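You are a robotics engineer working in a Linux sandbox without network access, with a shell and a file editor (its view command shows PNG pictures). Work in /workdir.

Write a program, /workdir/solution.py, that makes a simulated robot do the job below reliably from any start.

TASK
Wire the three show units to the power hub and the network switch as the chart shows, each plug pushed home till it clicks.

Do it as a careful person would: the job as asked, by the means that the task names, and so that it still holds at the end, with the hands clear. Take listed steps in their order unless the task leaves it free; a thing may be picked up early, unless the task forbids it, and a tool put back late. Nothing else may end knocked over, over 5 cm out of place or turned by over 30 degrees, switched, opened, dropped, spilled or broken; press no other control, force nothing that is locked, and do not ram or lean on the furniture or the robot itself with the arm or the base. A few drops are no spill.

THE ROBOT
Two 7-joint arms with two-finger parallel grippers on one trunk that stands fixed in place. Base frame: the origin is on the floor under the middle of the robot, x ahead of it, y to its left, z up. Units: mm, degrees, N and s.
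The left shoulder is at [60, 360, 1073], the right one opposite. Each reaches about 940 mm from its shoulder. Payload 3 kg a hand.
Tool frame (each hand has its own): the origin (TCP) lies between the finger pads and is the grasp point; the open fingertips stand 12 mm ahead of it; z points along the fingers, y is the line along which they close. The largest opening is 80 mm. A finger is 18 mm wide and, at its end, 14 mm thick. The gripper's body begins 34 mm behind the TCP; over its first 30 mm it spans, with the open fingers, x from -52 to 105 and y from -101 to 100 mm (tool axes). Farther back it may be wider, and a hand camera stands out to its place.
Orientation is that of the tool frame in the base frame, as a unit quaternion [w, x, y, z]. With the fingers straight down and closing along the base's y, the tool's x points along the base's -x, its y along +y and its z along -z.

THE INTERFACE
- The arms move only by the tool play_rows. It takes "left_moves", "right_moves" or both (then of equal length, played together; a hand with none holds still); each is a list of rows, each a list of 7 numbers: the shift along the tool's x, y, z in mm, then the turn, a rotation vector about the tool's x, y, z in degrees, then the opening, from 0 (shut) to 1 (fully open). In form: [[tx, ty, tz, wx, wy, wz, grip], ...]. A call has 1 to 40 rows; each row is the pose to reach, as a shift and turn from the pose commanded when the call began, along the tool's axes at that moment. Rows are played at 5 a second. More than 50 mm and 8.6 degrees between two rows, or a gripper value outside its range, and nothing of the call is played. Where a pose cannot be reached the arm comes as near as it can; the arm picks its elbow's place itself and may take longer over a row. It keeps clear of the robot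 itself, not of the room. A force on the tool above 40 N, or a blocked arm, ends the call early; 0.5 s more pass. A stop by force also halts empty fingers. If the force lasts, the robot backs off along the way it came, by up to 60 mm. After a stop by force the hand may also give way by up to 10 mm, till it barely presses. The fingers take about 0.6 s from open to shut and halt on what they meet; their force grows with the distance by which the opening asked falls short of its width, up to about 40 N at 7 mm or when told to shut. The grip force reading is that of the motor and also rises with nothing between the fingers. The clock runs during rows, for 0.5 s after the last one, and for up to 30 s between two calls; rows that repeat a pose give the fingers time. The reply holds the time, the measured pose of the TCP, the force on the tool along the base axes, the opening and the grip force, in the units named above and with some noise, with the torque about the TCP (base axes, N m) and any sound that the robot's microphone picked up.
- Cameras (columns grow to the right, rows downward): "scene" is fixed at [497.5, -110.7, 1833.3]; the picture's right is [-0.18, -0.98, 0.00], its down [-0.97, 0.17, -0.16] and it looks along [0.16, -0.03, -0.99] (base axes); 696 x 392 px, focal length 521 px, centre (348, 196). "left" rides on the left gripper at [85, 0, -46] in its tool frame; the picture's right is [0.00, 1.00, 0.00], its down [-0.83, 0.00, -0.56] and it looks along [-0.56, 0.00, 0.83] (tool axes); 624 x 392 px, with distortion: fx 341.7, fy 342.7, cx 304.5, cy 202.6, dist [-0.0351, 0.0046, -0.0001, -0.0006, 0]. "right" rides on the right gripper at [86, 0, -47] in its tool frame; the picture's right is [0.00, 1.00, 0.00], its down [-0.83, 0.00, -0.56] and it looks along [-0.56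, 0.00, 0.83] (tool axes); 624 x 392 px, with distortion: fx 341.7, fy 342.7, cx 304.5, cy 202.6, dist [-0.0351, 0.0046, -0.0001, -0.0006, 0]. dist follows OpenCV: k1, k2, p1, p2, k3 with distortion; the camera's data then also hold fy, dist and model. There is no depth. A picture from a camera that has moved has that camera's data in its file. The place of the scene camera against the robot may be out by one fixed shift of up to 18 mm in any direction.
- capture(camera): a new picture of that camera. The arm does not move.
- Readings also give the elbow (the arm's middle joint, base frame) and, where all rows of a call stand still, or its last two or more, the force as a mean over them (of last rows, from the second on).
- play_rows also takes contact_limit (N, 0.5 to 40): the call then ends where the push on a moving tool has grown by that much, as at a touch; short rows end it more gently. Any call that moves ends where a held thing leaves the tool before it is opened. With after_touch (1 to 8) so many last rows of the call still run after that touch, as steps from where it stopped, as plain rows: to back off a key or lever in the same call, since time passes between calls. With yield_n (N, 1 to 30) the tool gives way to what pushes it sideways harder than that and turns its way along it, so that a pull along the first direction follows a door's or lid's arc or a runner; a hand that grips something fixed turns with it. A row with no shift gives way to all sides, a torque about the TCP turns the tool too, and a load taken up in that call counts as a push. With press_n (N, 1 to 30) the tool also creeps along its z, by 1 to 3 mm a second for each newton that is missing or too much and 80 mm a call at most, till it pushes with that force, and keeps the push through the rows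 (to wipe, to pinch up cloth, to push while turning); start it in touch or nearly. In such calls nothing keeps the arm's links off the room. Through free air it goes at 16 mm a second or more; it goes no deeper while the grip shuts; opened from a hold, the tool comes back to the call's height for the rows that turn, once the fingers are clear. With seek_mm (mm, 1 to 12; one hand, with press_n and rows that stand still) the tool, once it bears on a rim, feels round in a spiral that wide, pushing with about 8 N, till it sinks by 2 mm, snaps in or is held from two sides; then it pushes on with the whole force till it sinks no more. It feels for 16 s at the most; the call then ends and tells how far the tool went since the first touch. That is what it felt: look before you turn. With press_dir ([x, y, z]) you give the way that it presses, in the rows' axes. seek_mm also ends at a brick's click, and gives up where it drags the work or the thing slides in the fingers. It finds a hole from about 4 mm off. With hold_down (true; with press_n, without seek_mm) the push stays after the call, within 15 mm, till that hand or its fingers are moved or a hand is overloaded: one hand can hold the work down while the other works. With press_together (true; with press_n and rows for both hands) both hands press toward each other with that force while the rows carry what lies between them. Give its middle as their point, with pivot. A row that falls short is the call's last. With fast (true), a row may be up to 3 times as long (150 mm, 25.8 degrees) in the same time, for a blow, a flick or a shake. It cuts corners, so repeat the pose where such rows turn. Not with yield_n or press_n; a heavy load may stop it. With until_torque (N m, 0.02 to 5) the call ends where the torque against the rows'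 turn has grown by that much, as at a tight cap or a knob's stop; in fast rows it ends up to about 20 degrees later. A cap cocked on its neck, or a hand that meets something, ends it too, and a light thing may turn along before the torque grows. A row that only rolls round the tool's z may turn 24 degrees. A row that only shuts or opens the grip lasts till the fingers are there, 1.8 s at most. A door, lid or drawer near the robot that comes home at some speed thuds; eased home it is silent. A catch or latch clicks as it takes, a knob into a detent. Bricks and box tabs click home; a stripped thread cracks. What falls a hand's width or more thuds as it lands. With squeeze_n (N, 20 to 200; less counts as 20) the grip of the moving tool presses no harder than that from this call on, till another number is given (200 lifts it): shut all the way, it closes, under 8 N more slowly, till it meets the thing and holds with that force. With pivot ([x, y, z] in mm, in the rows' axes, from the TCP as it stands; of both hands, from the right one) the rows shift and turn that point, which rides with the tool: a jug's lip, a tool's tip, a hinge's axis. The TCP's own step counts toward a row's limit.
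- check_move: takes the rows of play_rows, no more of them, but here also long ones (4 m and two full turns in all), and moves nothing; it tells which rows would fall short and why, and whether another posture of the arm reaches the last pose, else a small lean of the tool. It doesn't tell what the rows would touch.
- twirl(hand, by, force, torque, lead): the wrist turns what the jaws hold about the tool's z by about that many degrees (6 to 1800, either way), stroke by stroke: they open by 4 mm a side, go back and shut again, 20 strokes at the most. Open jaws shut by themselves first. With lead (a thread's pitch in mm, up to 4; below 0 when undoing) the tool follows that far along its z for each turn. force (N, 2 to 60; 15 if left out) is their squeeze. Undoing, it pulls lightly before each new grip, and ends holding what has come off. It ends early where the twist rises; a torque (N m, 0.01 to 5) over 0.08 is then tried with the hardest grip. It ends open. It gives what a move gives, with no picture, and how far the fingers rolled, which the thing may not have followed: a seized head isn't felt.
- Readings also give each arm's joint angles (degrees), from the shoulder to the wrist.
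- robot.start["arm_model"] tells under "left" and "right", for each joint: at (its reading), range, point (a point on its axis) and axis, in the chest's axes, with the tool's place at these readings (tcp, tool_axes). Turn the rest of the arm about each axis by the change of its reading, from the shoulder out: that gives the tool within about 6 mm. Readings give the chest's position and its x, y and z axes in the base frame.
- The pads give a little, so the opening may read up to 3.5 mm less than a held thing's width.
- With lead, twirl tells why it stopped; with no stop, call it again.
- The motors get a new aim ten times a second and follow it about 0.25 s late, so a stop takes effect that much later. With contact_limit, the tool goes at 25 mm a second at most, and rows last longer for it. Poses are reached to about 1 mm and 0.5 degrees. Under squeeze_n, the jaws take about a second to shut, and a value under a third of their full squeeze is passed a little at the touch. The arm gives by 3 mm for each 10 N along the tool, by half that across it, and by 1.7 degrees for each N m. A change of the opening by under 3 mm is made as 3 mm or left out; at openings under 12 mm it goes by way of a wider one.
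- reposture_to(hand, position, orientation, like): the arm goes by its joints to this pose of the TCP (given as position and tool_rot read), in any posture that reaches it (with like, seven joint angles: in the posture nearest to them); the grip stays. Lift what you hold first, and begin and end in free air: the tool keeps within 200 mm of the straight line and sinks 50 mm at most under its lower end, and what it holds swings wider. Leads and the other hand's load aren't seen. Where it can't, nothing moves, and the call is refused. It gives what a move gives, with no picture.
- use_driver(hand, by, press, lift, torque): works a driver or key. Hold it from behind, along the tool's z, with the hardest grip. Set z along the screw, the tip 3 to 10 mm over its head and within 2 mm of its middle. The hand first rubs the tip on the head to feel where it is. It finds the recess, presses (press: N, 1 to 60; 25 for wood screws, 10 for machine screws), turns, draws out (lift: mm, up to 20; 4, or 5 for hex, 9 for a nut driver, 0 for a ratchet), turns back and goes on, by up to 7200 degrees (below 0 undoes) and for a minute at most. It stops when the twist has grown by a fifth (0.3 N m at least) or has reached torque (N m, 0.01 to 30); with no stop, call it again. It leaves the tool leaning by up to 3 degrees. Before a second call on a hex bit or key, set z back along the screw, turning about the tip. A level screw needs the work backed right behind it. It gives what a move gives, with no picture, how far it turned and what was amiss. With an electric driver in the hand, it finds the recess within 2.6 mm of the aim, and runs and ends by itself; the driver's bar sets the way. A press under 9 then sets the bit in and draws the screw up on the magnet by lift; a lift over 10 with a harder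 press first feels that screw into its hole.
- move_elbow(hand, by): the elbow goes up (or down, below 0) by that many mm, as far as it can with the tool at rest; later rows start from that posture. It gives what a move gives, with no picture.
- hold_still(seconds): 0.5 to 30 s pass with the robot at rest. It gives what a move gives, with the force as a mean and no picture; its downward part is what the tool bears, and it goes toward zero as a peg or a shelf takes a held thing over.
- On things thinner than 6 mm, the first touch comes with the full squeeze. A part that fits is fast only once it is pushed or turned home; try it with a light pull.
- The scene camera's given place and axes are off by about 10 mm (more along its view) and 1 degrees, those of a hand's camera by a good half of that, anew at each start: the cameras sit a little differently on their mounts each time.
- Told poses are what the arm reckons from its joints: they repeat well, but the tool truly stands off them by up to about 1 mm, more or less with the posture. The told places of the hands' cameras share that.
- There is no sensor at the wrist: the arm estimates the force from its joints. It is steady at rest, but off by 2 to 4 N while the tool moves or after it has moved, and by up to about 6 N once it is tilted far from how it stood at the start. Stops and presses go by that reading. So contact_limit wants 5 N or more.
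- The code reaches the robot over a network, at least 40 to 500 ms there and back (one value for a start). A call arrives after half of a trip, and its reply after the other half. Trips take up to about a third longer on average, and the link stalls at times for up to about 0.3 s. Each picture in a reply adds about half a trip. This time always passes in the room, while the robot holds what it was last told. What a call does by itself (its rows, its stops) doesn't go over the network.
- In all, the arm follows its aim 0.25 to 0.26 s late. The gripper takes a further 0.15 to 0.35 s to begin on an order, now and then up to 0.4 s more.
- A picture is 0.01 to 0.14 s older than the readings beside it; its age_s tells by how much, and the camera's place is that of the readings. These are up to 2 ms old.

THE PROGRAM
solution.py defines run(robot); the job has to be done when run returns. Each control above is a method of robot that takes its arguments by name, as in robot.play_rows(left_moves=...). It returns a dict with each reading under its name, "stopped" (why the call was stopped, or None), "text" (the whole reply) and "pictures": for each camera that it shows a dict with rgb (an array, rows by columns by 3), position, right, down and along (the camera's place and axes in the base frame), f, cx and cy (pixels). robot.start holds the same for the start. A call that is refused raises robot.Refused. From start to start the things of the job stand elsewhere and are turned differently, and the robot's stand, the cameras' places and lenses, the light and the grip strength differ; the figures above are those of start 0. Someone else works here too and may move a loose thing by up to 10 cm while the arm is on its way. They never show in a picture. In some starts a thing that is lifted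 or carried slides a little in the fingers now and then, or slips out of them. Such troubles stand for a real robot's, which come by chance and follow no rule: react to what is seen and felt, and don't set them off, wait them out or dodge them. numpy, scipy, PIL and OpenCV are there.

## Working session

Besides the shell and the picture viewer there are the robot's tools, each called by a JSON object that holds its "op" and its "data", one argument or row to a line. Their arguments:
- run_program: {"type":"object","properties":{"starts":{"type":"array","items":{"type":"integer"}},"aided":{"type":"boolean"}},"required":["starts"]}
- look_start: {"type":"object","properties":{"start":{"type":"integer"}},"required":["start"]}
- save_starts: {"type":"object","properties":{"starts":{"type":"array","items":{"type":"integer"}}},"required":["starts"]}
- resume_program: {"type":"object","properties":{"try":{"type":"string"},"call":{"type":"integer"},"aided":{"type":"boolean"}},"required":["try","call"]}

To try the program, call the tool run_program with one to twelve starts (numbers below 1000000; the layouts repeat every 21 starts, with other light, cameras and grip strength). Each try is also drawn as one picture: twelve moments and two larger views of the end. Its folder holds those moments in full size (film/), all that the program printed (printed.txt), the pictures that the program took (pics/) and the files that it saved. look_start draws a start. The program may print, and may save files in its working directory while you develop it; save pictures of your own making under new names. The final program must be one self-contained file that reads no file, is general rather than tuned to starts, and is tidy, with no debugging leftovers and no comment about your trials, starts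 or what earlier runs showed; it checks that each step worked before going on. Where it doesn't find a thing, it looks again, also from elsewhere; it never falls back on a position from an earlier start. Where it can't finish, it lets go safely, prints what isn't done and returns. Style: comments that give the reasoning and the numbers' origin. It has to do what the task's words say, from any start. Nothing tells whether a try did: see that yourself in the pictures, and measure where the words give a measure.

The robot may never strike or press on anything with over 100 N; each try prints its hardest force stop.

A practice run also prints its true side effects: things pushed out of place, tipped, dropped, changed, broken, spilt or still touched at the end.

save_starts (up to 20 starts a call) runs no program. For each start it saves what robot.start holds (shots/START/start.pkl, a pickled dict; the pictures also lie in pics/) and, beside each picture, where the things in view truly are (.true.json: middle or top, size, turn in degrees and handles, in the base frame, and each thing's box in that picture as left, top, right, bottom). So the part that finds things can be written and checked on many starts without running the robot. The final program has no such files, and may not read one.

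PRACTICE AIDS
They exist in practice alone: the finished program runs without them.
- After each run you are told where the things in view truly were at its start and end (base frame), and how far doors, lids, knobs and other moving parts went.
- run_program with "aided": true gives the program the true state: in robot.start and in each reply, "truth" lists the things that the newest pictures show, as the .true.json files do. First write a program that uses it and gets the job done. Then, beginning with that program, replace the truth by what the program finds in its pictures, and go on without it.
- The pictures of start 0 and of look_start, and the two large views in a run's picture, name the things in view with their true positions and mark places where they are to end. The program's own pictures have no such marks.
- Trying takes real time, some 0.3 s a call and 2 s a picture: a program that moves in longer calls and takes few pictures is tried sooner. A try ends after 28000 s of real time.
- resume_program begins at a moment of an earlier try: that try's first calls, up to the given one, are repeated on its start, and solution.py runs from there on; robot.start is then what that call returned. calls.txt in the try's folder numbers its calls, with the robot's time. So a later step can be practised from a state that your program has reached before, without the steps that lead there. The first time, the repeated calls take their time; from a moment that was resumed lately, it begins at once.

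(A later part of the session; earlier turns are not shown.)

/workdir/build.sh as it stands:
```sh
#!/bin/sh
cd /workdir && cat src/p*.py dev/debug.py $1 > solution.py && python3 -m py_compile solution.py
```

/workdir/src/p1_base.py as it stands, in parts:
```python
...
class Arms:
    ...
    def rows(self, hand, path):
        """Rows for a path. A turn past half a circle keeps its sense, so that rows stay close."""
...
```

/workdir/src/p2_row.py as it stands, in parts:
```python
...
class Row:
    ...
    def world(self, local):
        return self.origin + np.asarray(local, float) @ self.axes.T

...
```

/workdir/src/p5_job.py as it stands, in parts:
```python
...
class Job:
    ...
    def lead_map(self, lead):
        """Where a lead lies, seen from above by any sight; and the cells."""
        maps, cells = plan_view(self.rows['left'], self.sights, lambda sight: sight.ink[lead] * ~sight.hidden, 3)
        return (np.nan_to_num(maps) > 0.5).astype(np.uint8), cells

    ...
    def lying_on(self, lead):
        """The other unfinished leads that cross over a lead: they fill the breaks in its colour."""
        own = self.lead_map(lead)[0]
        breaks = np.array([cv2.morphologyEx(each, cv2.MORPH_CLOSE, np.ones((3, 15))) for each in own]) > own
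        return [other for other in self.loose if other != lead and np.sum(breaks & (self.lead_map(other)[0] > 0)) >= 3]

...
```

```bash
cd /workdir && cat src/p5_job.py
```

```text
# -------------------------------------------------------------------------------- doing the job
@dataclass
class Step:
    """A plug to take with a hand. far: the lead's other plug, or where it is thought to be."""
    cost: float
    hand: str
    plug: Plug
    socket: str
    far: np.ndarray
    drag: bool = False


class Job:
    def __init__(self, robot):
        self.arms = Arms(robot)
        self.rows, self.table, self.sights, self.loose = {}, None, [], {}
        self.seated = set()
        self.setbacks = dict.fromkeys(LEADS, 0)
        self.missed = []                    # plugs that could not be taken as they lay

    # ---- looking
    def over_table(self, hand, outward, before=204.0, above=207.0, pitch=-5.0):
        """From this pose the camera takes in the table from its front edge to the boxes."""
        row = self.rows[hand]
        return row.world([-before, outward * SIDE[hand], above]), tool_axes(row.heading, pitch)

    def park(self, hand):
        pose = self.over_table(hand, 425)
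        if np.linalg.norm(self.arms.pose(hand)[0] - pose[0]) > 20:
            self.arms.go(hand, pose, step=48, opening=FULL_OPENING)

    def find_sockets(self):
        middles = locate_row(self.arms)
        for hand in HANDS:
            self.arms.go(OTHER[hand], (middles[hand] + [-240, -440 * SIDE[hand], 200], tool_axes()))
            self.rows[hand] = calibrate(self.arms, hand, middles[hand])

    def picture_table(self, **pose):
        """Four sights of the table; the hand that is nearer the middle looks there first."""
        views, inner = [], min(HANDS, key=lambda h: abs(self.rows[h].local(self.arms.pose(h)[0])[1]))
        self.arms.opening = dict.fromkeys(HANDS, FULL_OPENING)
        for hand in (inner, OTHER[inner]):
            self.arms.go_both({hand: self.over_table(hand, 140, **pose), OTHER[hand]: self.over_table(OTHER[hand], 425, **pose)})
            views += [self.arms.look(each) for each in HANDS]
        if self.table is None:
            self.table = measure_table(views, self.rows['left'])
        return [Sight(view, self.rows[view.hand], self.table) for view in views]

    def seated_plug(self, hand, socket):
        """A plug that is home: the front of its body is flush with the box."""
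        row, lead = self.rows[hand], SOCKETS[socket][1]
        return Plug(lead, row.sockets[socket] - (12.5 if lead in POWER else 10.5) * row.axes[:, 0], row.heading)

    def survey(self):
        """Find the loose plugs of the unfinished leads. If one is not seen clearly, the table is looked
        at from a second place."""
        seated = [self.seated_plug('left', name).centre for name in self.seated]
        wanted = {lead: len(set(lead_sockets(lead)) - self.seated) for lead in LEADS}
        self.sights = []
        for pose in ({}, dict(before=150.0, above=170.0, pitch=4.0)):
            self.sights += self.picture_table(**pose)
            self.loose = {lead: spot_plugs(self.sights, self.rows['left'], lead, seated)[:count]
                          for lead, count in wanted.items() if count}
            if all(sum(plug.match > 0.25 for plug in plugs) == wanted[lead] for lead, plugs in self.loose.items()):
                break

    def look_closely(self, hand, plug, stands):
        """Sights of a plug from stands: ahead of it, to its left, above it, and the hand's pitch."""
        row, sights = self.rows[hand], []
        places = plug.centre + np.array(stands)[:, :3] @ attitude(plug.heading).T
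        # Kept before the faces, the camera sees past the boxes and the hand stays off the chart.
        places[:2] -= max(row.local(places[:2])[:, 0].max() + 15, 0) * row.axes[:, 0]
        places -= np.outer(np.maximum(row.local(places)[:, 0] + 15, 0), row.axes[:, 0])
        for place, (*_, pitch) in zip(places, stands):
            axes = tool_axes(plug.heading, pitch)
            outward = (place - [60, 360 * SIDE[hand], 0]) * [1, 1, 0]
            lean = turn(3 * np.cross(outward, UP) / np.linalg.norm(outward))
            for _ in range(8):                          # leaning away from the shoulder adds reach
                if self.arms.reach_left(hand, place, axes) < 15:
                    axes = lean @ axes
            self.arms.go(hand, (place, axes), step=48)
            sights.append(Sight(self.arms.look(hand), row, self.table))
        return sights

    def lead_map(self, lead):
        """Where a lead lies, seen from above by any sight; and the cells."""
        maps, cells = plan_view(self.rows['left'], self.sights, lambda sight: sight.ink[lead] * ~sight.hidden, 3)
        return (np.nan_to_num(maps) > 0.5).astype(np.uint8), cells

    def clearance(self, lead):
        """For each cell of the table: the distance to other leads, boxes and edges; and the cells."""
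        def other_leads(sight):
            own = cv2.dilate(sight.ink[lead], np.ones((13, 13)))
            return np.max([ink for colour, ink in sight.ink.items() if colour != lead], axis=0) * (1 - own) * ~sight.hidden

        taken, cells = plan_view(self.rows['left'], self.sights, other_leads, 3)
        shown, _ = plan_view(self.rows['left'], self.sights, lambda sight: ~sight.hidden, 3)
        free = (np.nan_to_num(taken).max(0) < 0.5) & (np.nan_to_num(shown).max(0) > 0.5)
        return 2 * cv2.distanceTransform(free.astype(np.uint8), cv2.DIST_L2, 5), cells

    def lying_on(self, lead):
        """The other unfinished leads that cross over a lead: they fill the breaks in its colour."""
        own = self.lead_map(lead)[0]
        breaks = np.array([cv2.morphologyEx(each, cv2.MORPH_CLOSE, np.ones((3, 15))) for each in own]) > own
        return [other for other in self.loose if other != lead and np.sum(breaks & (self.lead_map(other)[0] > 0)) >= 3]

    # ---- choosing
    def misses(self, plug):
        return sum(other.lead == plug.lead and np.linalg.norm(other.centre - plug.centre) < 15 for other in self.missed)

    def best_hand(self, plug, socket):
        """Cost and hand of the best grasp, as far as the survey tells; None if there is none."""
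        for along in (-3, 8, -40):
            options = [(grasp.cost, hand) for hand in HANDS if plug.centre[1] * SIDE[hand] > -180
                       for grasp in plan_grasps(self.rows[hand], hand, plug, socket, along)]
            if options:
                return min(options)
        return None

    def choose(self):
        """The next step. A lead that is begun is finished first. Else that lead is taken which lies
        nearest the boxes, on top and clear of others, and whose arch will cover the fewest plugs. Of
        its plugs the harder goes first, while the lead is still free; if that one cannot be taken,
        the lead is drawn out by the other."""
        row, steps = self.rows['left'], []
        for lead, ends in self.loose.items():
            sockets = [name for name in lead_sockets(lead) if name not in self.seated]
            ends = sorted(ends, key=lambda plug: -row.local(plug.centre)[1])
            fixed = [row.sockets[name] for name in lead_sockets(lead) if name in self.seated]
            options = []
            for plug, socket in zip(ends, sockets):
                far = fixed + [end.centre for end in ends if end is not plug] + [plug.centre - lead_length(lead) * plug.axes[:, 0]]
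                best = self.best_hand(plug, socket) or (fixed and (20.0, HANDS[int(plug.centre[1] < 0)]))
                if best and (self.misses(plug) < 2 or fixed):
                    options.append(Step(*best, plug, socket, far[0]))
            if not options:
                continue
            step = max(options, key=lambda option: option.cost)
            step.drag = len(options) < len(sockets)
            room, cells = self.clearance(lead)
            crowding = sum(max(24 - room.flat[np.argmin(np.linalg.norm(cells - row.local(plug.centre), axis=-1))], 0) for plug in ends)
            covered = sum(np.linalg.norm(final_loop(lead) - row.local(plug.centre)[:2], axis=1).min() < 28
                          for other, plugs in self.loose.items() if other != lead for plug in plugs)
            step.cost = (max(self.setbacks[lead] - 2, 0) * 4 - 20 * len(fixed) + crowding / 10 + 1.5 * covered
                         + 2 * len(self.lying_on(lead)) - max(row.local(plug.centre)[0] for plug in ends) / 15)
            steps.append(step)
        return min(steps, key=lambda step: step.cost, default=None)

    def find_grasp(self, step):
        """Measure the plug and choose how to take it: by its body if that can be done, else by its
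        cord. After a miss at the same place, the next best way is tried."""
        hand, row, socket = step.hand, self.rows[step.hand], step.socket
        sights = self.look_closely(hand, step.plug, [(-5, 55, 100, 12), (-5, -55, 100, 12), (55, 0, 85, -18)])
        plug = measure_plug(sights, step.plug)
        print('measured', plug)
        if plug is None or plug.match < 0.25:
            return None
        step.plug = plug
        others = [other for others in self.loose.values() for other in others if np.linalg.norm(other.centre - plug.centre) > 8 or other.lead != plug.lead]
        others += [self.seated_plug(hand, name) for name in self.seated]
        tops = np.concatenate([np.zeros((0, 3))] + [other.centre + grid(np.arange(-18, 22, 3), [-4, 0, 4], [5]) @ other.axes.T for other in others])

        def first_in_reach(grasps):
            grasps.sort(key=lambda grasp: grasp.cost)
            return next((grasp for grasp in grasps[:8] if self.arms.can_reach(hand, grasp.back(60), grasp.back(0))), None)

        grasp = None
        if self.misses(plug) % 3 < 2:
            cords = other_cords(sights, plug, 40)
            grasp = first_in_reach([grasp for along in (-3, -7, 4, 10, -13) for grasp in plan_grasps(row, hand, plug, socket, along, cords, tops)])
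        if grasp is None or (not grasp.direct and grasp.depth < 0 and self.misses(plug)):
            sights += self.look_closely(hand, plug, [(-75, 55, 100, 12), (-75, -55, 100, 12)])
            cords, grasps = other_cords(sights, plug, 135), []
            for distance, piece in trace_cord(sights, plug, row.table)[1::2]:
                piece.centre = piece.centre + distance * piece.axes[:, 0]
                grasps += plan_grasps(row, hand, piece, socket, -distance, cords, tops)
            grasp = first_in_reach(grasps) or grasp
        return grasp

    def clear_spot(self, step, hold, taut_from=None):
        """The tool's pose for laying the plug where it will be easy to take: away from the boxes
        and other leads, not far off, in line with its cord and within the cord's reach."""
        row, plug = self.rows[step.hand], step.plug
        room, cells = self.clearance(plug.lead)
        places, room = row.world(cells[::3, ::3].reshape(-1, 3) * [1, 1, 0]) + 6 * UP, room[::3, ::3].ravel()
        before = -row.local(places)[:, 0]
        anchor, span = (plug.centre - 220 * plug.axes[:, 0], 220) if taut_from is None else (taut_from, lead_length(plug.lead) - 20)
        costs = (np.linalg.norm(places - plug.centre, axis=1) / 30 + np.maximum(36 - room, 0) / 2
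                 + abs(np.linalg.norm(places - anchor, axis=1) - span) / 25
                 + np.maximum(120 - before, 0) / 4 + np.maximum(before + self.table[0, 0] + 50, 0) / 4)
        if self.seated & set(lead_sockets(plug.lead)):
            costs += np.maximum(np.linalg.norm(places - step.far, axis=1) - lead_length(plug.lead) + 40, 0)
        inserters = [hand for hand in HANDS if strain(hand, row.sockets[step.socket] - [15, 0, -8], tool_axes(0, 16), 8) < np.inf]
        best, usable = (np.inf, None), np.flatnonzero((room > 10) & (before > 70))
        for i in usable[np.argsort(costs[usable])[:900:3]]:
            heading = np.degrees(np.arctan2(*(places[i] - anchor)[1::-1]))
            pose = hold.tool_for(places[i], attitude(heading, 0, 90 * plug.quarters))
            if free_run(row, *pose, hand_outline(24))[1] > 2 and row.local(pose[0])[0] > self.table[0, 0] + 20:
                later = min([strain(hand, places[i], tool_axes(heading, 10)) for hand in inserters] + [9])
                best = min(best, (costs[i] + 2 * strain(step.hand, *pose) + 2 * later, pose), key=lambda option: option[0])
        return best[1]

    # ---- handling
    def holds(self, grasp):
        """The gap reads up to 2 mm under a plug's width; a second cord in the grip adds 3 or more."""
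        return -2.8 < self.arms.gap(grasp.hand) - grasp.width < 1.2

    def let_go(self, hand, opening=24.0):
        self.arms.grip(hand, opening)
        position, axes = self.arms.pose(hand)
        position = position - 30 * axes[:, 2]
        self.arms.go(hand, (position, axes), (position + max(self.rows[hand].table + 110 - position[2], 0) * UP, axes))

    def pick(self, grasp):
        """Take the plug and lift it. Returns its hold, or None with the hand empty and clear. The
        fingers go down slowly till they touch, and shut with a slight press, to get all the depth."""
        arms, hand = self.arms, grasp.hand
        arms.go(hand, grasp.back(60), grasp.back(35), opening=grasp.opening)
        arms.go(hand, grasp.back(13), step=8)
        arms.go(hand, grasp.back(0), step=2.5, contact_limit=8)
        short = (grasp.position - arms.pose(hand)[0]) @ grasp.axes[:, 2]
        if short < 5:
            arms.grip(hand, 0.0, deeper=np.clip(short + 0.5, 0.5, 2.5))
            hold = hold_of(grasp.plug, *arms.pose(hand))
            if self.holds(grasp):
                lifted = grasp.back(45)[0] * [1, 1, 0] + (self.rows[hand].table + CARRY_HEIGHT) * UP
                arms.go(hand, grasp.back(45), (lifted, tool_axes(grasp.plug.heading, 10)), step=15)
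                if self.holds(grasp):
                    return hold
        self.let_go(hand, grasp.opening)
        return None

    def lay_down(self, hand, pose):
        """Lower the plug till it or a finger meets the table, and let go."""
        position, axes = pose
        position = position + min(free_run(self.rows[hand], position, axes, hand_outline(22))[0], 0) * axes[:, 2]
        self.arms.go(hand, (position + 55 * UP, axes), step=20, contact_limit=14)
        position = self.arms.pose(hand)[0] * [1, 1, 0] + position[2] * UP
        self.arms.go(hand, (position + 12 * UP, axes), step=15)
        self.arms.go(hand, (position + UP, axes), step=2.5, contact_limit=7)
        self.let_go(hand)

    def turn_over(self, hand, plug, pose):
        """Roll a network plug toward clip up and let it tip off the fingers onto its next face.
        At 65 degrees the end of the hand's rail is just above the table."""
        row = self.rows[hand]
        axes = turn(-65 * np.sign(plug.roll) * attitude(Arms.split(hand, pose[1])[0])[:, 0]) @ pose[1]
        position = pose[0] * [1, 1, 0] + (row.table + 7 - (hand_outline(FULL_OPENING) @ axes.T)[:, 2].min()) * UP
        self.arms.go(hand, (position + 15 * UP, pose[1]), (position + 15 * UP, axes), step=15)
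        self.arms.go(hand, (position, axes), step=4, contact_limit=12)
        self.let_go(hand, 50.0)

    def draw_out(self, step, hold):
        """Pull the lead toward the robot till its far plug lies some 140 mm before the boxes. The
        hand goes out over the table's edge, and to the side by what a long lead needs beyond that."""
        row, hand, plug = self.rows[step.hand], step.hand, step.plug
        far, near = row.local(step.far), row.local(plug.centre)
        side = np.sign(near[1] - far[1])
        far = np.array([-140, far[1] + 50 * side, 6])
        out, up = 230.0, 130.0
        aside = np.sqrt(max((lead_length(plug.lead) - 15) ** 2 - out ** 2 - up ** 2, 0))
        axes = attitude(row.heading + side * 100, 0, 90 * plug.quarters)
        self.arms.go(hand, hold.tool_for(row.world(far + [-out, side * aside, up]), axes), step=20, contact_limit=14)
        return row.world(far)

    def push_home(self, grasp, hold, socket):
        """Bring the plug to its socket and push till it clicks; 27 N is more than the stiffer network
        plugs take. The robot feels for the hole itself. A plug that sticks in it is rocked a little."""
        arms, hand, row = self.arms, grasp.hand, self.rows[grasp.hand]
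        arrived = arms.go(hand, at_socket(row, socket, hold, 25, 40), at_socket(row, socket, hold, 12), step=20, contact_limit=14)
        if arrived and self.holds(grasp):
            arms.look(hand)
            arms.go(hand, at_socket(row, socket, hold, 1.5), step=4, contact_limit=10)
            push = dict(press_n=27, press_dir=(arms.pose(hand)[1].T @ row.axes[:, 0]).tolist())
            arms.play({hand: [arms.pose(hand)] * 5}, seek_mm=5, **push)
            if 'snap' not in arms.reading['text'] and self.holds(grasp):
                before = (at_socket(row, socket, hold, 0)[0] - arms.pose(hand)[0]) @ row.axes[:, 0]
                leans = [np.eye(3)] * 4 + [turn([0, 4 * np.cos(a), 2 * np.sin(a)]) for a in np.linspace(0, 4 * np.pi, 16)]
                arms.play({hand: [at_socket(row, socket, hold, before, lean=lean) for lean in leans + [np.eye(3)] * 4]}, **push)
            if 'snap' in arms.reading['text']:
                return True
        position, axes = arms.pose(hand)
        position = position - 25 * row.axes[:, 0]
        arms.go(hand, (position, axes), (position + 40 * UP, axes), step=10)
        return False

    def carry_out(self, step):
        """One step. True if it went as planned."""
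        hand, seen = step.hand, step.plug
        self.park(OTHER[hand])
        grasp = self.find_grasp(step)
        print('grasp', grasp)
        hold = grasp and self.pick(grasp)
        if hold is None:
            self.missed += [seen] * (1 if grasp else 2)
            return False
        self.missed = []
        taut_from = self.draw_out(step, hold) if step.drag else None
        if grasp.direct and not step.drag and self.push_home(grasp, hold, step.socket):
            self.seated.add(step.socket)
            self.let_go(hand, 22.0)
            return True
        pose = self.clear_spot(step, hold, taut_from)
        if not self.holds(grasp) or pose is None:
            self.let_go(hand)
        elif step.plug.quarters and not step.drag:
            self.turn_over(hand, step.plug, pose)
        else:
            self.lay_down(hand, pose)
        return False

    def wire(self):
        self.find_sockets()
        for _ in range(MAX_STEPS):
            if len(self.seated) == len(SOCKETS):
                return
            self.survey()
            step = self.choose()
            print('step', step)
            if step is None:
                raise GiveUp('no plug that is left can be taken')
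            if not self.carry_out(step):
                self.setbacks[step.plug.lead] += 1


MAX_STEPS = 24


def run(robot):
    job = Job(robot)
    try:
        job.wire()
    except GiveUp as reason:
        print('Stopped:', reason)
    if len(job.rows) == 2:
        job.picture_table()
    print('Not plugged in:', ', '.join(name for name in SOCKETS if name not in job.seated))
```

```bash
cd /workdir && cat dev/debug.py dev/steps.py dev/ins.py dev/pic.py dev/data.py dev/t8.py; ls runs; nproc; free -g
```

```text
# ======== development harness (not part of the final program)
import pickle as _pickle, sys as _sys, time as _time, builtins as _builtins
_LOG = open('log.txt', 'w'); _VIEWS = []; _N = [0]; _T = [0.0]; _T0 = _time.time()
def print(*a, **k): _builtins.print('## [%d t=%.0f]' % (_N[0], _T[0]), *a, file=_LOG, flush=True)
class _Spy:
    def __init__(s, r): s._r = r; s.start = r.start; s.Refused = r.Refused
    def __getattr__(s, name):
        def call(**k):
            _N[0] += 1
            fr = _sys._getframe(1); names = []
            while fr is not None and len(names) < 6: names.append(fr.f_code.co_name); fr = fr.f_back
            who = [f for f in names if f not in ('call', 'go', 'play', 'grip', 'look', 'go_both', 'can_reach', '<dictcomp>', '<listcomp>', '<genexpr>')][:1]
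            r = getattr(s._r, name)(**k); _T[0] = r.get('t', _T[0]); s.truth = r.get('truth')
            if name == 'capture':
                _builtins.print(_N[0], 'pic', k['camera'], who[0], file=_LOG, flush=True)
            else:
                hs = [h for h in HANDS if h + '_moves' in k] or [k.get('hand', 'left')]; h = hs[0]
                ex = [l[:150] if 'as much as was asked' not in l else 'touch' for l in r['text'].split('\n') if not l.startswith(('left_', 'right_', 'chest', 't:')) and 'joints allow' not in l]
                o = {a: b for a, b in k.items() if 'moves' not in a and a not in ('press_dir', 'pivot')}
                if name == 'check_move': _builtins.print(_N[0], 'check', h, ex, file=_LOG, flush=True)
                else: _builtins.print(_N[0], who[0] if who else '', '+'.join(hs), o or '', 't', r['t'], r[h + '_position'], 'F', r[h + '_wrist_force'], 'gap', r[h + '_finger_gap'], ex or '', file=_LOG, flush=True)
            return r
        return call
_look = Arms.look
def _spy_look(self, hand):
    v = _look(self, hand); v.n = _N[0]
    _VIEWS.append(dict(n=_N[0], hand=hand, shot={k: x for k, x in v.shot.items() if k != 'rgb'}, fix=self.camera_fix[hand].copy(), tool=v.tool, gap=v.gap,
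                       who=_sys._getframe(1).f_code.co_name, truth=self.robot.truth, tag=getattr(self, 'tag', None)))
    return v
Arms.look = _spy_look
_ROWS = {}; _calibrate = calibrate
def calibrate(arms, hand, middle):
    r = _calibrate(arms, hand, middle); _ROWS[hand] = (r.origin + [0, 0, SOCKET_HEIGHT], r.heading); print('row', hand, r.origin.round(1), round(r.heading, 2), arms.camera_fix[hand].round(2)); return r
np.set_printoptions(precision=1, suppress=True)
def _f(x): return '[' + ' '.join('%.1f' % v for v in x) + ']'
Plug.__repr__ = lambda p: '%s%s h%.0f t%.1f r%.0f m%.2f' % (p.lead, _f(p.centre), p.heading, p.tilt, p.roll, p.match)
def _lean(axes):
    h = Arms.split('left', axes)[0]; z = attitude(h).T @ axes[:, 2]; return 'h%.0f p%.0f r%.0f' % (wrap(h), np.degrees(np.arctan2(z[0], -z[2])), np.degrees(np.arcsin(z[1])))
Grasp.__repr__ = lambda g: '%s %s %s w%.1f q%.1f %s c%.1f' % (g.hand, _f(g.position), _lean(g.axes), g.width, g.depth, 'DIRECT' if g.direct else 'move', g.cost)
Step.__repr__ = lambda s: '%s %r -> %s%s c%.1f' % (s.hand, s.plug, s.socket, ' DRAG' if s.drag else '', s.cost)
_run = run
def run(robot):
    spy = _Spy(robot)
    try: _run(spy)
    finally:
        _pickle.dump(dict(views=_VIEWS, rows=_ROWS, extra=globals().get('_EXTRA')), open('log.pkl', 'wb'))
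        print('END real %.0f cpu %.0f' % (_time.time() - _T0, _time.process_time()))
"""One line per step."""
import sys,re
for run in sys.argv[1:]:
    L=open(f'/workdir/runs/{run}/log.txt').read().split('\n'); cur=None; out=[]
    for l in L:
        m=re.match(r'## \[(\d+) t=(\d+)\] (\w+) ?(.*)',l)
        if m:
            if m[3]=='step': cur=[f'{m[1]:>4s} '+re.sub(r' t0.0 r0|\.\d(?=[ \]])| c-?[\d.]+$','',m[4]).replace('left ','L ').replace('right ','R ')]; out.append(cur)
            elif m[3]=='measured': cur.append('| '+re.sub(r'^\w+\[\S+ \S+ (\S+)\] h\S+',r'z\1',m[4]))
            elif m[3]=='grasp': cur.append('| '+re.sub(r'^\w+ \[.*?\] h\S+ ','',m[4]).replace('DIRECT','D'))
            elif m[3]!='row': cur=[l[3:140]]; out.append(cur)
        elif cur is not None and l and l.split()[1]!='pic':
            w=l.split()[1]; g=re.search(r'gap ([\d.]+)',l)
            if 'seek_mm' in l or 'press_n' in l: cur.append('SNAP' if 'snap' in l else 'nosnap')
            if w in ('lay_down','turn_over','draw_out','rake') and w not in cur: cur.append(w)
            if w=='pick' and g and not any(c.startswith('gap') for c in cur) and float(g[1])<16.5 and 'contact' not in l and prev_pick: cur.append('gap'+g[1])
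            prev_pick = w=='pick' and 'contact' in l
            if 'above 40' in l or '40 N' in l: cur.append('FORCE:'+w)
            if 'left the' in l or 'no longer' in l: cur.append('LOST:'+w)
            if 'thud' in l: cur.append('thud')
            if 'touch' in l and w in ('push_home','lay_down','draw_out','turn_over') and 'press_n' not in l and "': 7}" not in l: cur.append('touch:'+w)
    print('==',run)
    for c in out: print(' '.join(c))
"""Per insertion: true offset of the held plug from the socket axis at the last picture, and the outcome."""
import sys,re; sys.path[:0]=['/workdir','/workdir/dev']
from data import *
P=prod()
for run in sys.argv[1:]:
    d=pickle.load(open(f'runs/{run}/log.pkl','rb')); L=open(f'runs/{run}/log.txt').read().split('\n')
    mid=round(np.mean([r[0][1] for r in d['rows'].values()])/10)*10
    V={v['n']:v for v in d['views']}; step=grasp=pic=meas=None
    for l in L:
        if ' step ' in l[:24]: step=l
        if ' grasp ' in l[:24]: grasp=l
        if ' measured ' in l[:28]: meas=l
        m=re.match(r'(\d+) pic',l)
        if m: pic=int(m[1])
        if 'seek_mm' in l:
            sock=re.search(r'-> (.*?) c-?\d',step)[1]; off,lead=P.SOCKETS[sock]; v=V[pic]
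            ts=[t for t in v['truth'] or [] if t['name'].startswith(lead) and 'plug' in t['name'] and np.linalg.norm(t['centre']-v['tool'][0])<40]
            tr=f"dy{ts[0]['centre'][1]-mid-off:+.0f} dz{ts[0]['centre'][2]-774-(lead in P.NETWORK):+.0f} x{ts[0]['centre'][0]:.0f} yaw{ts[0]['yaw']+90:+.0f} tilt{ts[0]['tilt']-90:+d}" if ts else '?'
            went=re.search(r'touch: (\[.*?\])',l)
            print(run[4:],l.split()[0],f'{sock:14s}','SNAP' if 'snap' in l else 'fail','reach' if 'reach' in l else '',tr,went and went[1],re.search(r' t-?[\d.]+ r-?\d+',meas)[0],re.search(r'h-?\d+ (p.*) DIR',grasp)[1])
"""pic.py cols scale run:n,n,n ...  -> v/a.png (the first picture at or after each call number)"""
import sys; sys.path[:0]=['/workdir','/workdir/dev']
from data import *; from tools_mont import mont
ims=[];lab=[]
for a in sys.argv[3:]:
    run,ns=a.split(':'); d=pickle.load(open(f'/workdir/runs/{run}/log.pkl','rb'))
    pics=[f for f in sorted(glob.glob(f'/workdir/runs/{run}/pics/*.png'), key=lambda f: int(os.path.basename(f).split('_')[0])) if not os.path.basename(f).startswith('000')]
    for n in ns.split(','):
        k=next(i for i,v in enumerate(d['views']) if v['n']>=int(n))
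        ims.append(cv2.imread(pics[k])[::-1,::-1].copy()); lab.append(f"{run[4:]} {d['views'][k]['n']}")
mont(ims,int(sys.argv[1]),'/workdir/v/a.png',float(sys.argv[2]),lab)
"""Load a run's views with the production classes."""
import pickle, glob, os, sys, numpy as np, cv2
from PIL import Image
def prod(parts=('p1_base','p2_row','p3_see','p4_plan','p5_job')):
    g = {'__name__': 'prod'}
    import types
    m = types.ModuleType('prod'); sys.modules['prod'] = m
    for p in parts:
        f = f'/workdir/src/{p}.py'
        if os.path.exists(f): exec(compile(open(f).read(), f, 'exec'), m.__dict__)
    return m
def load(P, run):
    d = pickle.load(open(f'/workdir/runs/{run}/log.pkl', 'rb'))
    pics = [f for f in sorted(glob.glob(f'/workdir/runs/{run}/pics/*.png'), key=lambda f: int(os.path.basename(f).split('_')[0])) if not os.path.basename(f).startswith('000')]
    assert len(pics) == len(d['views']), (len(pics), len(d['views']))
    views = []
    for v, f in zip(d['views'], pics):
        shot = dict(v['shot'], rgb=np.array(Image.open(f).convert('RGB')))
        w = P.View(shot, v['fix']); w.__dict__.update({k: v[k] for k in ('hand', 'tool', 'gap', 'who', 'truth', 'tag', 'n')}); w.file = f
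        views.append(w)
    rows = {h: P.Row(*r) for h, r in d['rows'].items()}
    return views, rows, d.get('extra')
import sys,time; sys.path[:0]=['/workdir','/workdir/dev']
from data import *; from tools_mont import mont
P=prod()
np.set_printoptions(precision=1,suppress=True)
for s in (0,2,6,8,9,10,17,18):
    views,rows,_=load(P,f'008_start{s}')
    J=P.Job.__new__(P.Job); J.rows=rows; J.seated=set(); J.setbacks=dict.fromkeys(P.LEADS,0); J.missed=[]
    O=[v for v in views if v.tag=='over']; J.table=P.measure_table(O,rows['left']); J.sights=[P.Sight(v,rows[v.hand],J.table) for v in O]
    J.loose={l:P.spot_plugs(J.sights,rows['left'],l,[])[:2] for l in P.LEADS}
    t=time.time(); st=J.choose(); print(s,f'{time.time()-t:.1f}s',st.hand,st.plug.lead,st.plug.centre,st.socket,st.drag, {l[:3]:[o[:3] for o in J.lying_on(l)] for l in P.LEADS if J.lying_on(l)})
    o=[]
    for l,ends in J.loose.items():
        for p,so in zip(sorted(ends,key=lambda p:-p.centre[1]),P.lead_sockets(l)):
            b=J.best_hand(p,so); o.append(f'{l[:3]}:'+(f'{b[1][0]}{b[0]:.1f}' if b else 'NONE'))
    print('   ',' '.join(o))
003_start0
004_start0
004_start16
004_start8
005_start0
006_start0
007_start0
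007_start18
008_start0
008_start10
008_start17
008_start18
008_start2
008_start6
008_start8
008_start9
009_start0
009_start11
009_start3
009_start8
2
               total        used        free      shared  buff/cache   available
Mem:               3           0           3           0           0           3
Swap:              0           0           0
```

View /workdir/start0/pics/000_scene.png

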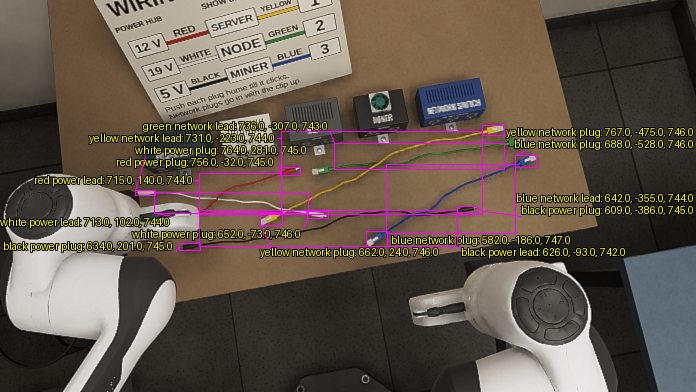

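```bash
cd /workdir && python3 - <<'E'
import re
s=open('src/p5_job.py').read()
old=s[s.index("    def lying_on(self, lead):"):s.index("    # ---- choosing")]
new='''    def lying_on(self, lead):
        """The other unfinished leads that cross over a lead: they fill the breaks in its colour.
        Plugs are left out, since their noses and clips look white."""
        own, cells = self.lead_map(lead)
        places = self.rows['left'].world(cells)
        cords = np.all([np.linalg.norm(places - plug.centre, axis=-1) > 32 for plugs in self.loose.values() for plug in plugs], axis=0)
        breaks = (np.array([cv2.morphologyEx(each, cv2.MORPH_CLOSE, np.ones((5, 21))) for each in own]) > own) & cords
        return [other for other in self.loose if other != lead and np.sum(breaks & (self.lead_map(other)[0] > 0)) >= 4]

'''
open('src/p5_job.py','w').write(s.replace(old,new))
s=open('dev/steps.py').read()
s=s.replace("if 'above 40' in l or '40 N' in l:","if 'passed its limit' in l:")
open('dev/steps.py','w').write(s)
E
python3 dev/t8.py; grep -h "passed its limit" runs/009*/log.txt | cut -c1-300
```

```text
0 3.9s left red [757.8 -28.5 744.4] server power False {'yel': ['whi'], 'gre': ['yel']}
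    red:l0.0 red:l12.8 whi:l13.2 whi:l2.7 bla:l0.0 bla:r0.4 yel:r1.3 yel:r13.9 gre:r13.8 gre:r0.4 blu:r0.4 blu:r0.4
2 3.1s left blue [785.8 -72.1 744.9] miner network False {}
    red:l0.0 red:l13.2 whi:l0.0 whi:l0.0 bla:l0.0 bla:r0.2 yel:l0.0 yel:r0.2 gre:r4.4 gre:r14.2 blu:l14.7 blu:r0.2
6 3.1s left red [754.4 119.8 745.2] server power False {'yel': ['gre'], 'gre': ['yel']}
    red:l0.0 red:l12.8 whi:l0.0 whi:l0.0 bla:l0.0 bla:r0.2 yel:l0.4 yel:NONE gre:l14.2 gre:r0.2 blu:r0.2 blu:r0.2
8 3.1s left red [734.   98.3 744.9] server power False {'bla': ['gre'], 'blu': ['gre']}
    red:l11.8 red:l12.4 whi:l0.0 whi:l0.0 bla:l0.0 bla:r0.1 yel:l0.0 yel:r1.2 gre:r0.1 gre:r3.0 blu:r0.1 blu:r0.1
9 4.0s right blue [ 662.2 -384.4  744.6] switch 3 True {'whi': ['bla', 'blu'], 'bla': ['whi', 'gre']}
    red:l0.0 red:l12.8 whi:l0.0 whi:l0.0 bla:l2.1 bla:r0.1 yel:l2.8 yel:r0.1 gre:r0.1 gre:r0.1 blu:NONE blu:r0.1
10 3.3s left red [755.2  25.8 744.6] server power False {'whi': ['bla']}
    red:l0.0 red:l12.8 whi:l0.0 whi:l12.0 bla:l0.0 bla:r0.1 yel:l0.0 yel:r0.1 gre:r3.0 gre:r0.1 blu:r0.1 blu:r0.1
17 3.9s right blue [ 776.6 -431.2  745.6] switch 3 True {}
    red:l0.0 red:l1.5 whi:l0.0 whi:l0.0 bla:l0.0 bla:r0.4 yel:NONE yel:r14.1 gre:l2.0 gre:r0.0 blu:NONE blu:r0.0
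18 3.2s left red [756.9   9.4 745.4] server power False {}
    red:l0.0 red:l13.2 whi:l0.0 whi:l11.4 bla:l0.0 bla:r0.1 yel:l0.0 yel:r0.1 gre:r13.3 gre:r0.1 blu:r0.1 blu:r0.1
496 pick left {'contact_limit': 8} t 877.0 [754.5, 120.3, 766.0] F [-1.9, -0.1, 2.7] gap 17.6 ['stops so far: 1, the hardest at 40 N', 'stopped in row 3 (left hand): the force on the tool passed its limit at 40 N (the readings are from after the stop); the commanded pose is now the mea']
573 pick left  t 1009.0 [753.3, 119.8, 767.0] F [-0.6, -0.4, 1.2] gap 17.6 ['stops so far: 2, the hardest at 40 N', 'stopped in row 6 (left hand): the force on the tool passed its limit at 40 N (the readings are from after the stop); the commanded pose is now the mea']
639 pick left  t 1128.2 [755.0, 120.3, 766.8] F [-1.2, -1.5, 0.7] gap 17.1 ['stops so far: 3, the hardest at 40 N', 'stopped in row 6 (left hand): the force on the tool passed its limit at 40 N (the readings are from after the stop); the commanded pose is now the mea']
694 pick left {'contact_limit': 8} t 1208.2 [753.4, 119.9, 766.8] F [-0.8, -0.4, 0.5] gap 17.6 ['stops so far: 4, the hardest at 40 N', 'stopped in row 2 (left hand): the force on the tool passed its limit at 40 N (the readings are from after the stop); the commanded pose is now the mea']
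729 pick left  t 1260.3 [753.1, 120.1, 766.8] F [-0.2, -1.0, 1.2] gap 17.6 ['stops so far: 5, the hardest at 40 N', 'stopped in row 6 (left hand): the force on the tool passed its limit at 40 N (the readings are from after the stop); the commanded pose is now the mea']
730 pick left {'contact_limit': 8} t 1261.3 [753.6, 120.3, 767.2] F [-0.9, -0.4, -0.1] gap 17.6 ['stops so far: 6, the hardest at 40 N', 'stopped in row 2 (left hand): the force on the tool passed its limit at 40 N (the readings are from after the stop); the commanded pose is now the mea']
748 pick left {'contact_limit': 8} t 1287.5 [754.7, 119.2, 766.4] F [0.3, -0.5, 0.5] gap 17.6 ['stops so far: 7, the hardest at 40 N', 'stopped in row 2 (left hand): the force on the tool passed its limit at 40 N (the readings are from after the stop); the commanded pose is now the mea']
766 pick left {'contact_limit': 8} t 1314.1 [755.4, 120.4, 765.3] F [1.2, -0.7, 2.2] gap 17.6 ['stops so far: 8, the hardest at 40 N', 'stopped in row 3 (left hand): the force on the tool passed its limit at 40 N (the readings are from after the stop); the commanded pose is now the mea']
784 pick left {'contact_limit': 8} t 1340.5 [757.0, 121.8, 764.2] F [-2.5, -0.6, 3.9] gap 17.3 ['stops so far: 9, the hardest at 40 N', 'stopped in row 4 (left hand): the force on the tool passed its limit at 40 N (the readings are from after the stop); the commanded pose is now the mea']
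820 pick left {'contact_limit': 8} t 1393.0 [754.0, 119.9, 766.1] F [-0.4, -1.1, 1.3] gap 17.4 ['stops so far: 10, the hardest at 40 N', 'stopped in row 3 (left hand): the force on the tool passed its limit at 40 N (the readings are from after the stop); the commanded pose is now the mea']
856 pick left {'contact_limit': 8} t 1445.9 [755.4, 119.9, 766.4] F [-0.8, 0.1, 1.8] gap 17.4 ['stops so far: 11, the hardest at 40 N', 'stopped in row 3 (left hand): the force on the tool passed its limit at 40 N (the readings are from after the stop); the commanded pose is now the mea']
874 pick left {'contact_limit': 8} t 1473.8 [754.5, 119.6, 766.3] F [-0.6, 0.8, 2.2] gap 17.3 ['stops so far: 12, the hardest at 40 N', 'stopped in row 2 (left hand): the force on the tool passed its limit at 40 N (the readings are from after the stop); the commanded pose is now the mea']
595 pick left {'contact_limit': 8} t 1050.5 [591.4, 285.2, 754.3] F [-2.6, 0.2, 0.1] gap 21.8 ['stops so far: 1, the hardest at 40 N', 'stopped in row 5 (left hand): the force on the tool passed its limit at 40 N (the readings are from after the stop); the commanded pose is now the mea']
```

```bash
cd /workdir && grep -h END runs/009*/log.txt; ls -la --time-style=full-iso runs/009*/log.pkl; ./build.sh
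```

```text
## [858 t=1291] END real 1615 cpu 195
## [562 t=1010] END real 1347 cpu 144
## [882 t=1484] END real 1692 cpu 187
## [885 t=1557] END real 2064 cpu 201
-rw-r--r-- 1 agent agent 1139864 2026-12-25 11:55:35.522618203 +0000 runs/009_start0/log.pkl
-rw-r--r-- 1 agent agent  710708 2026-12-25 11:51:08.366606935 +0000 runs/009_start11/log.pkl
-rw-r--r-- 1 agent agent 1226324 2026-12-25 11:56:53.266621482 +0000 runs/009_start3/log.pkl
-rw-r--r-- 1 agent agent 1268059 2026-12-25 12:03:04.350637134 +0000 runs/009_start8/log.pkl
```

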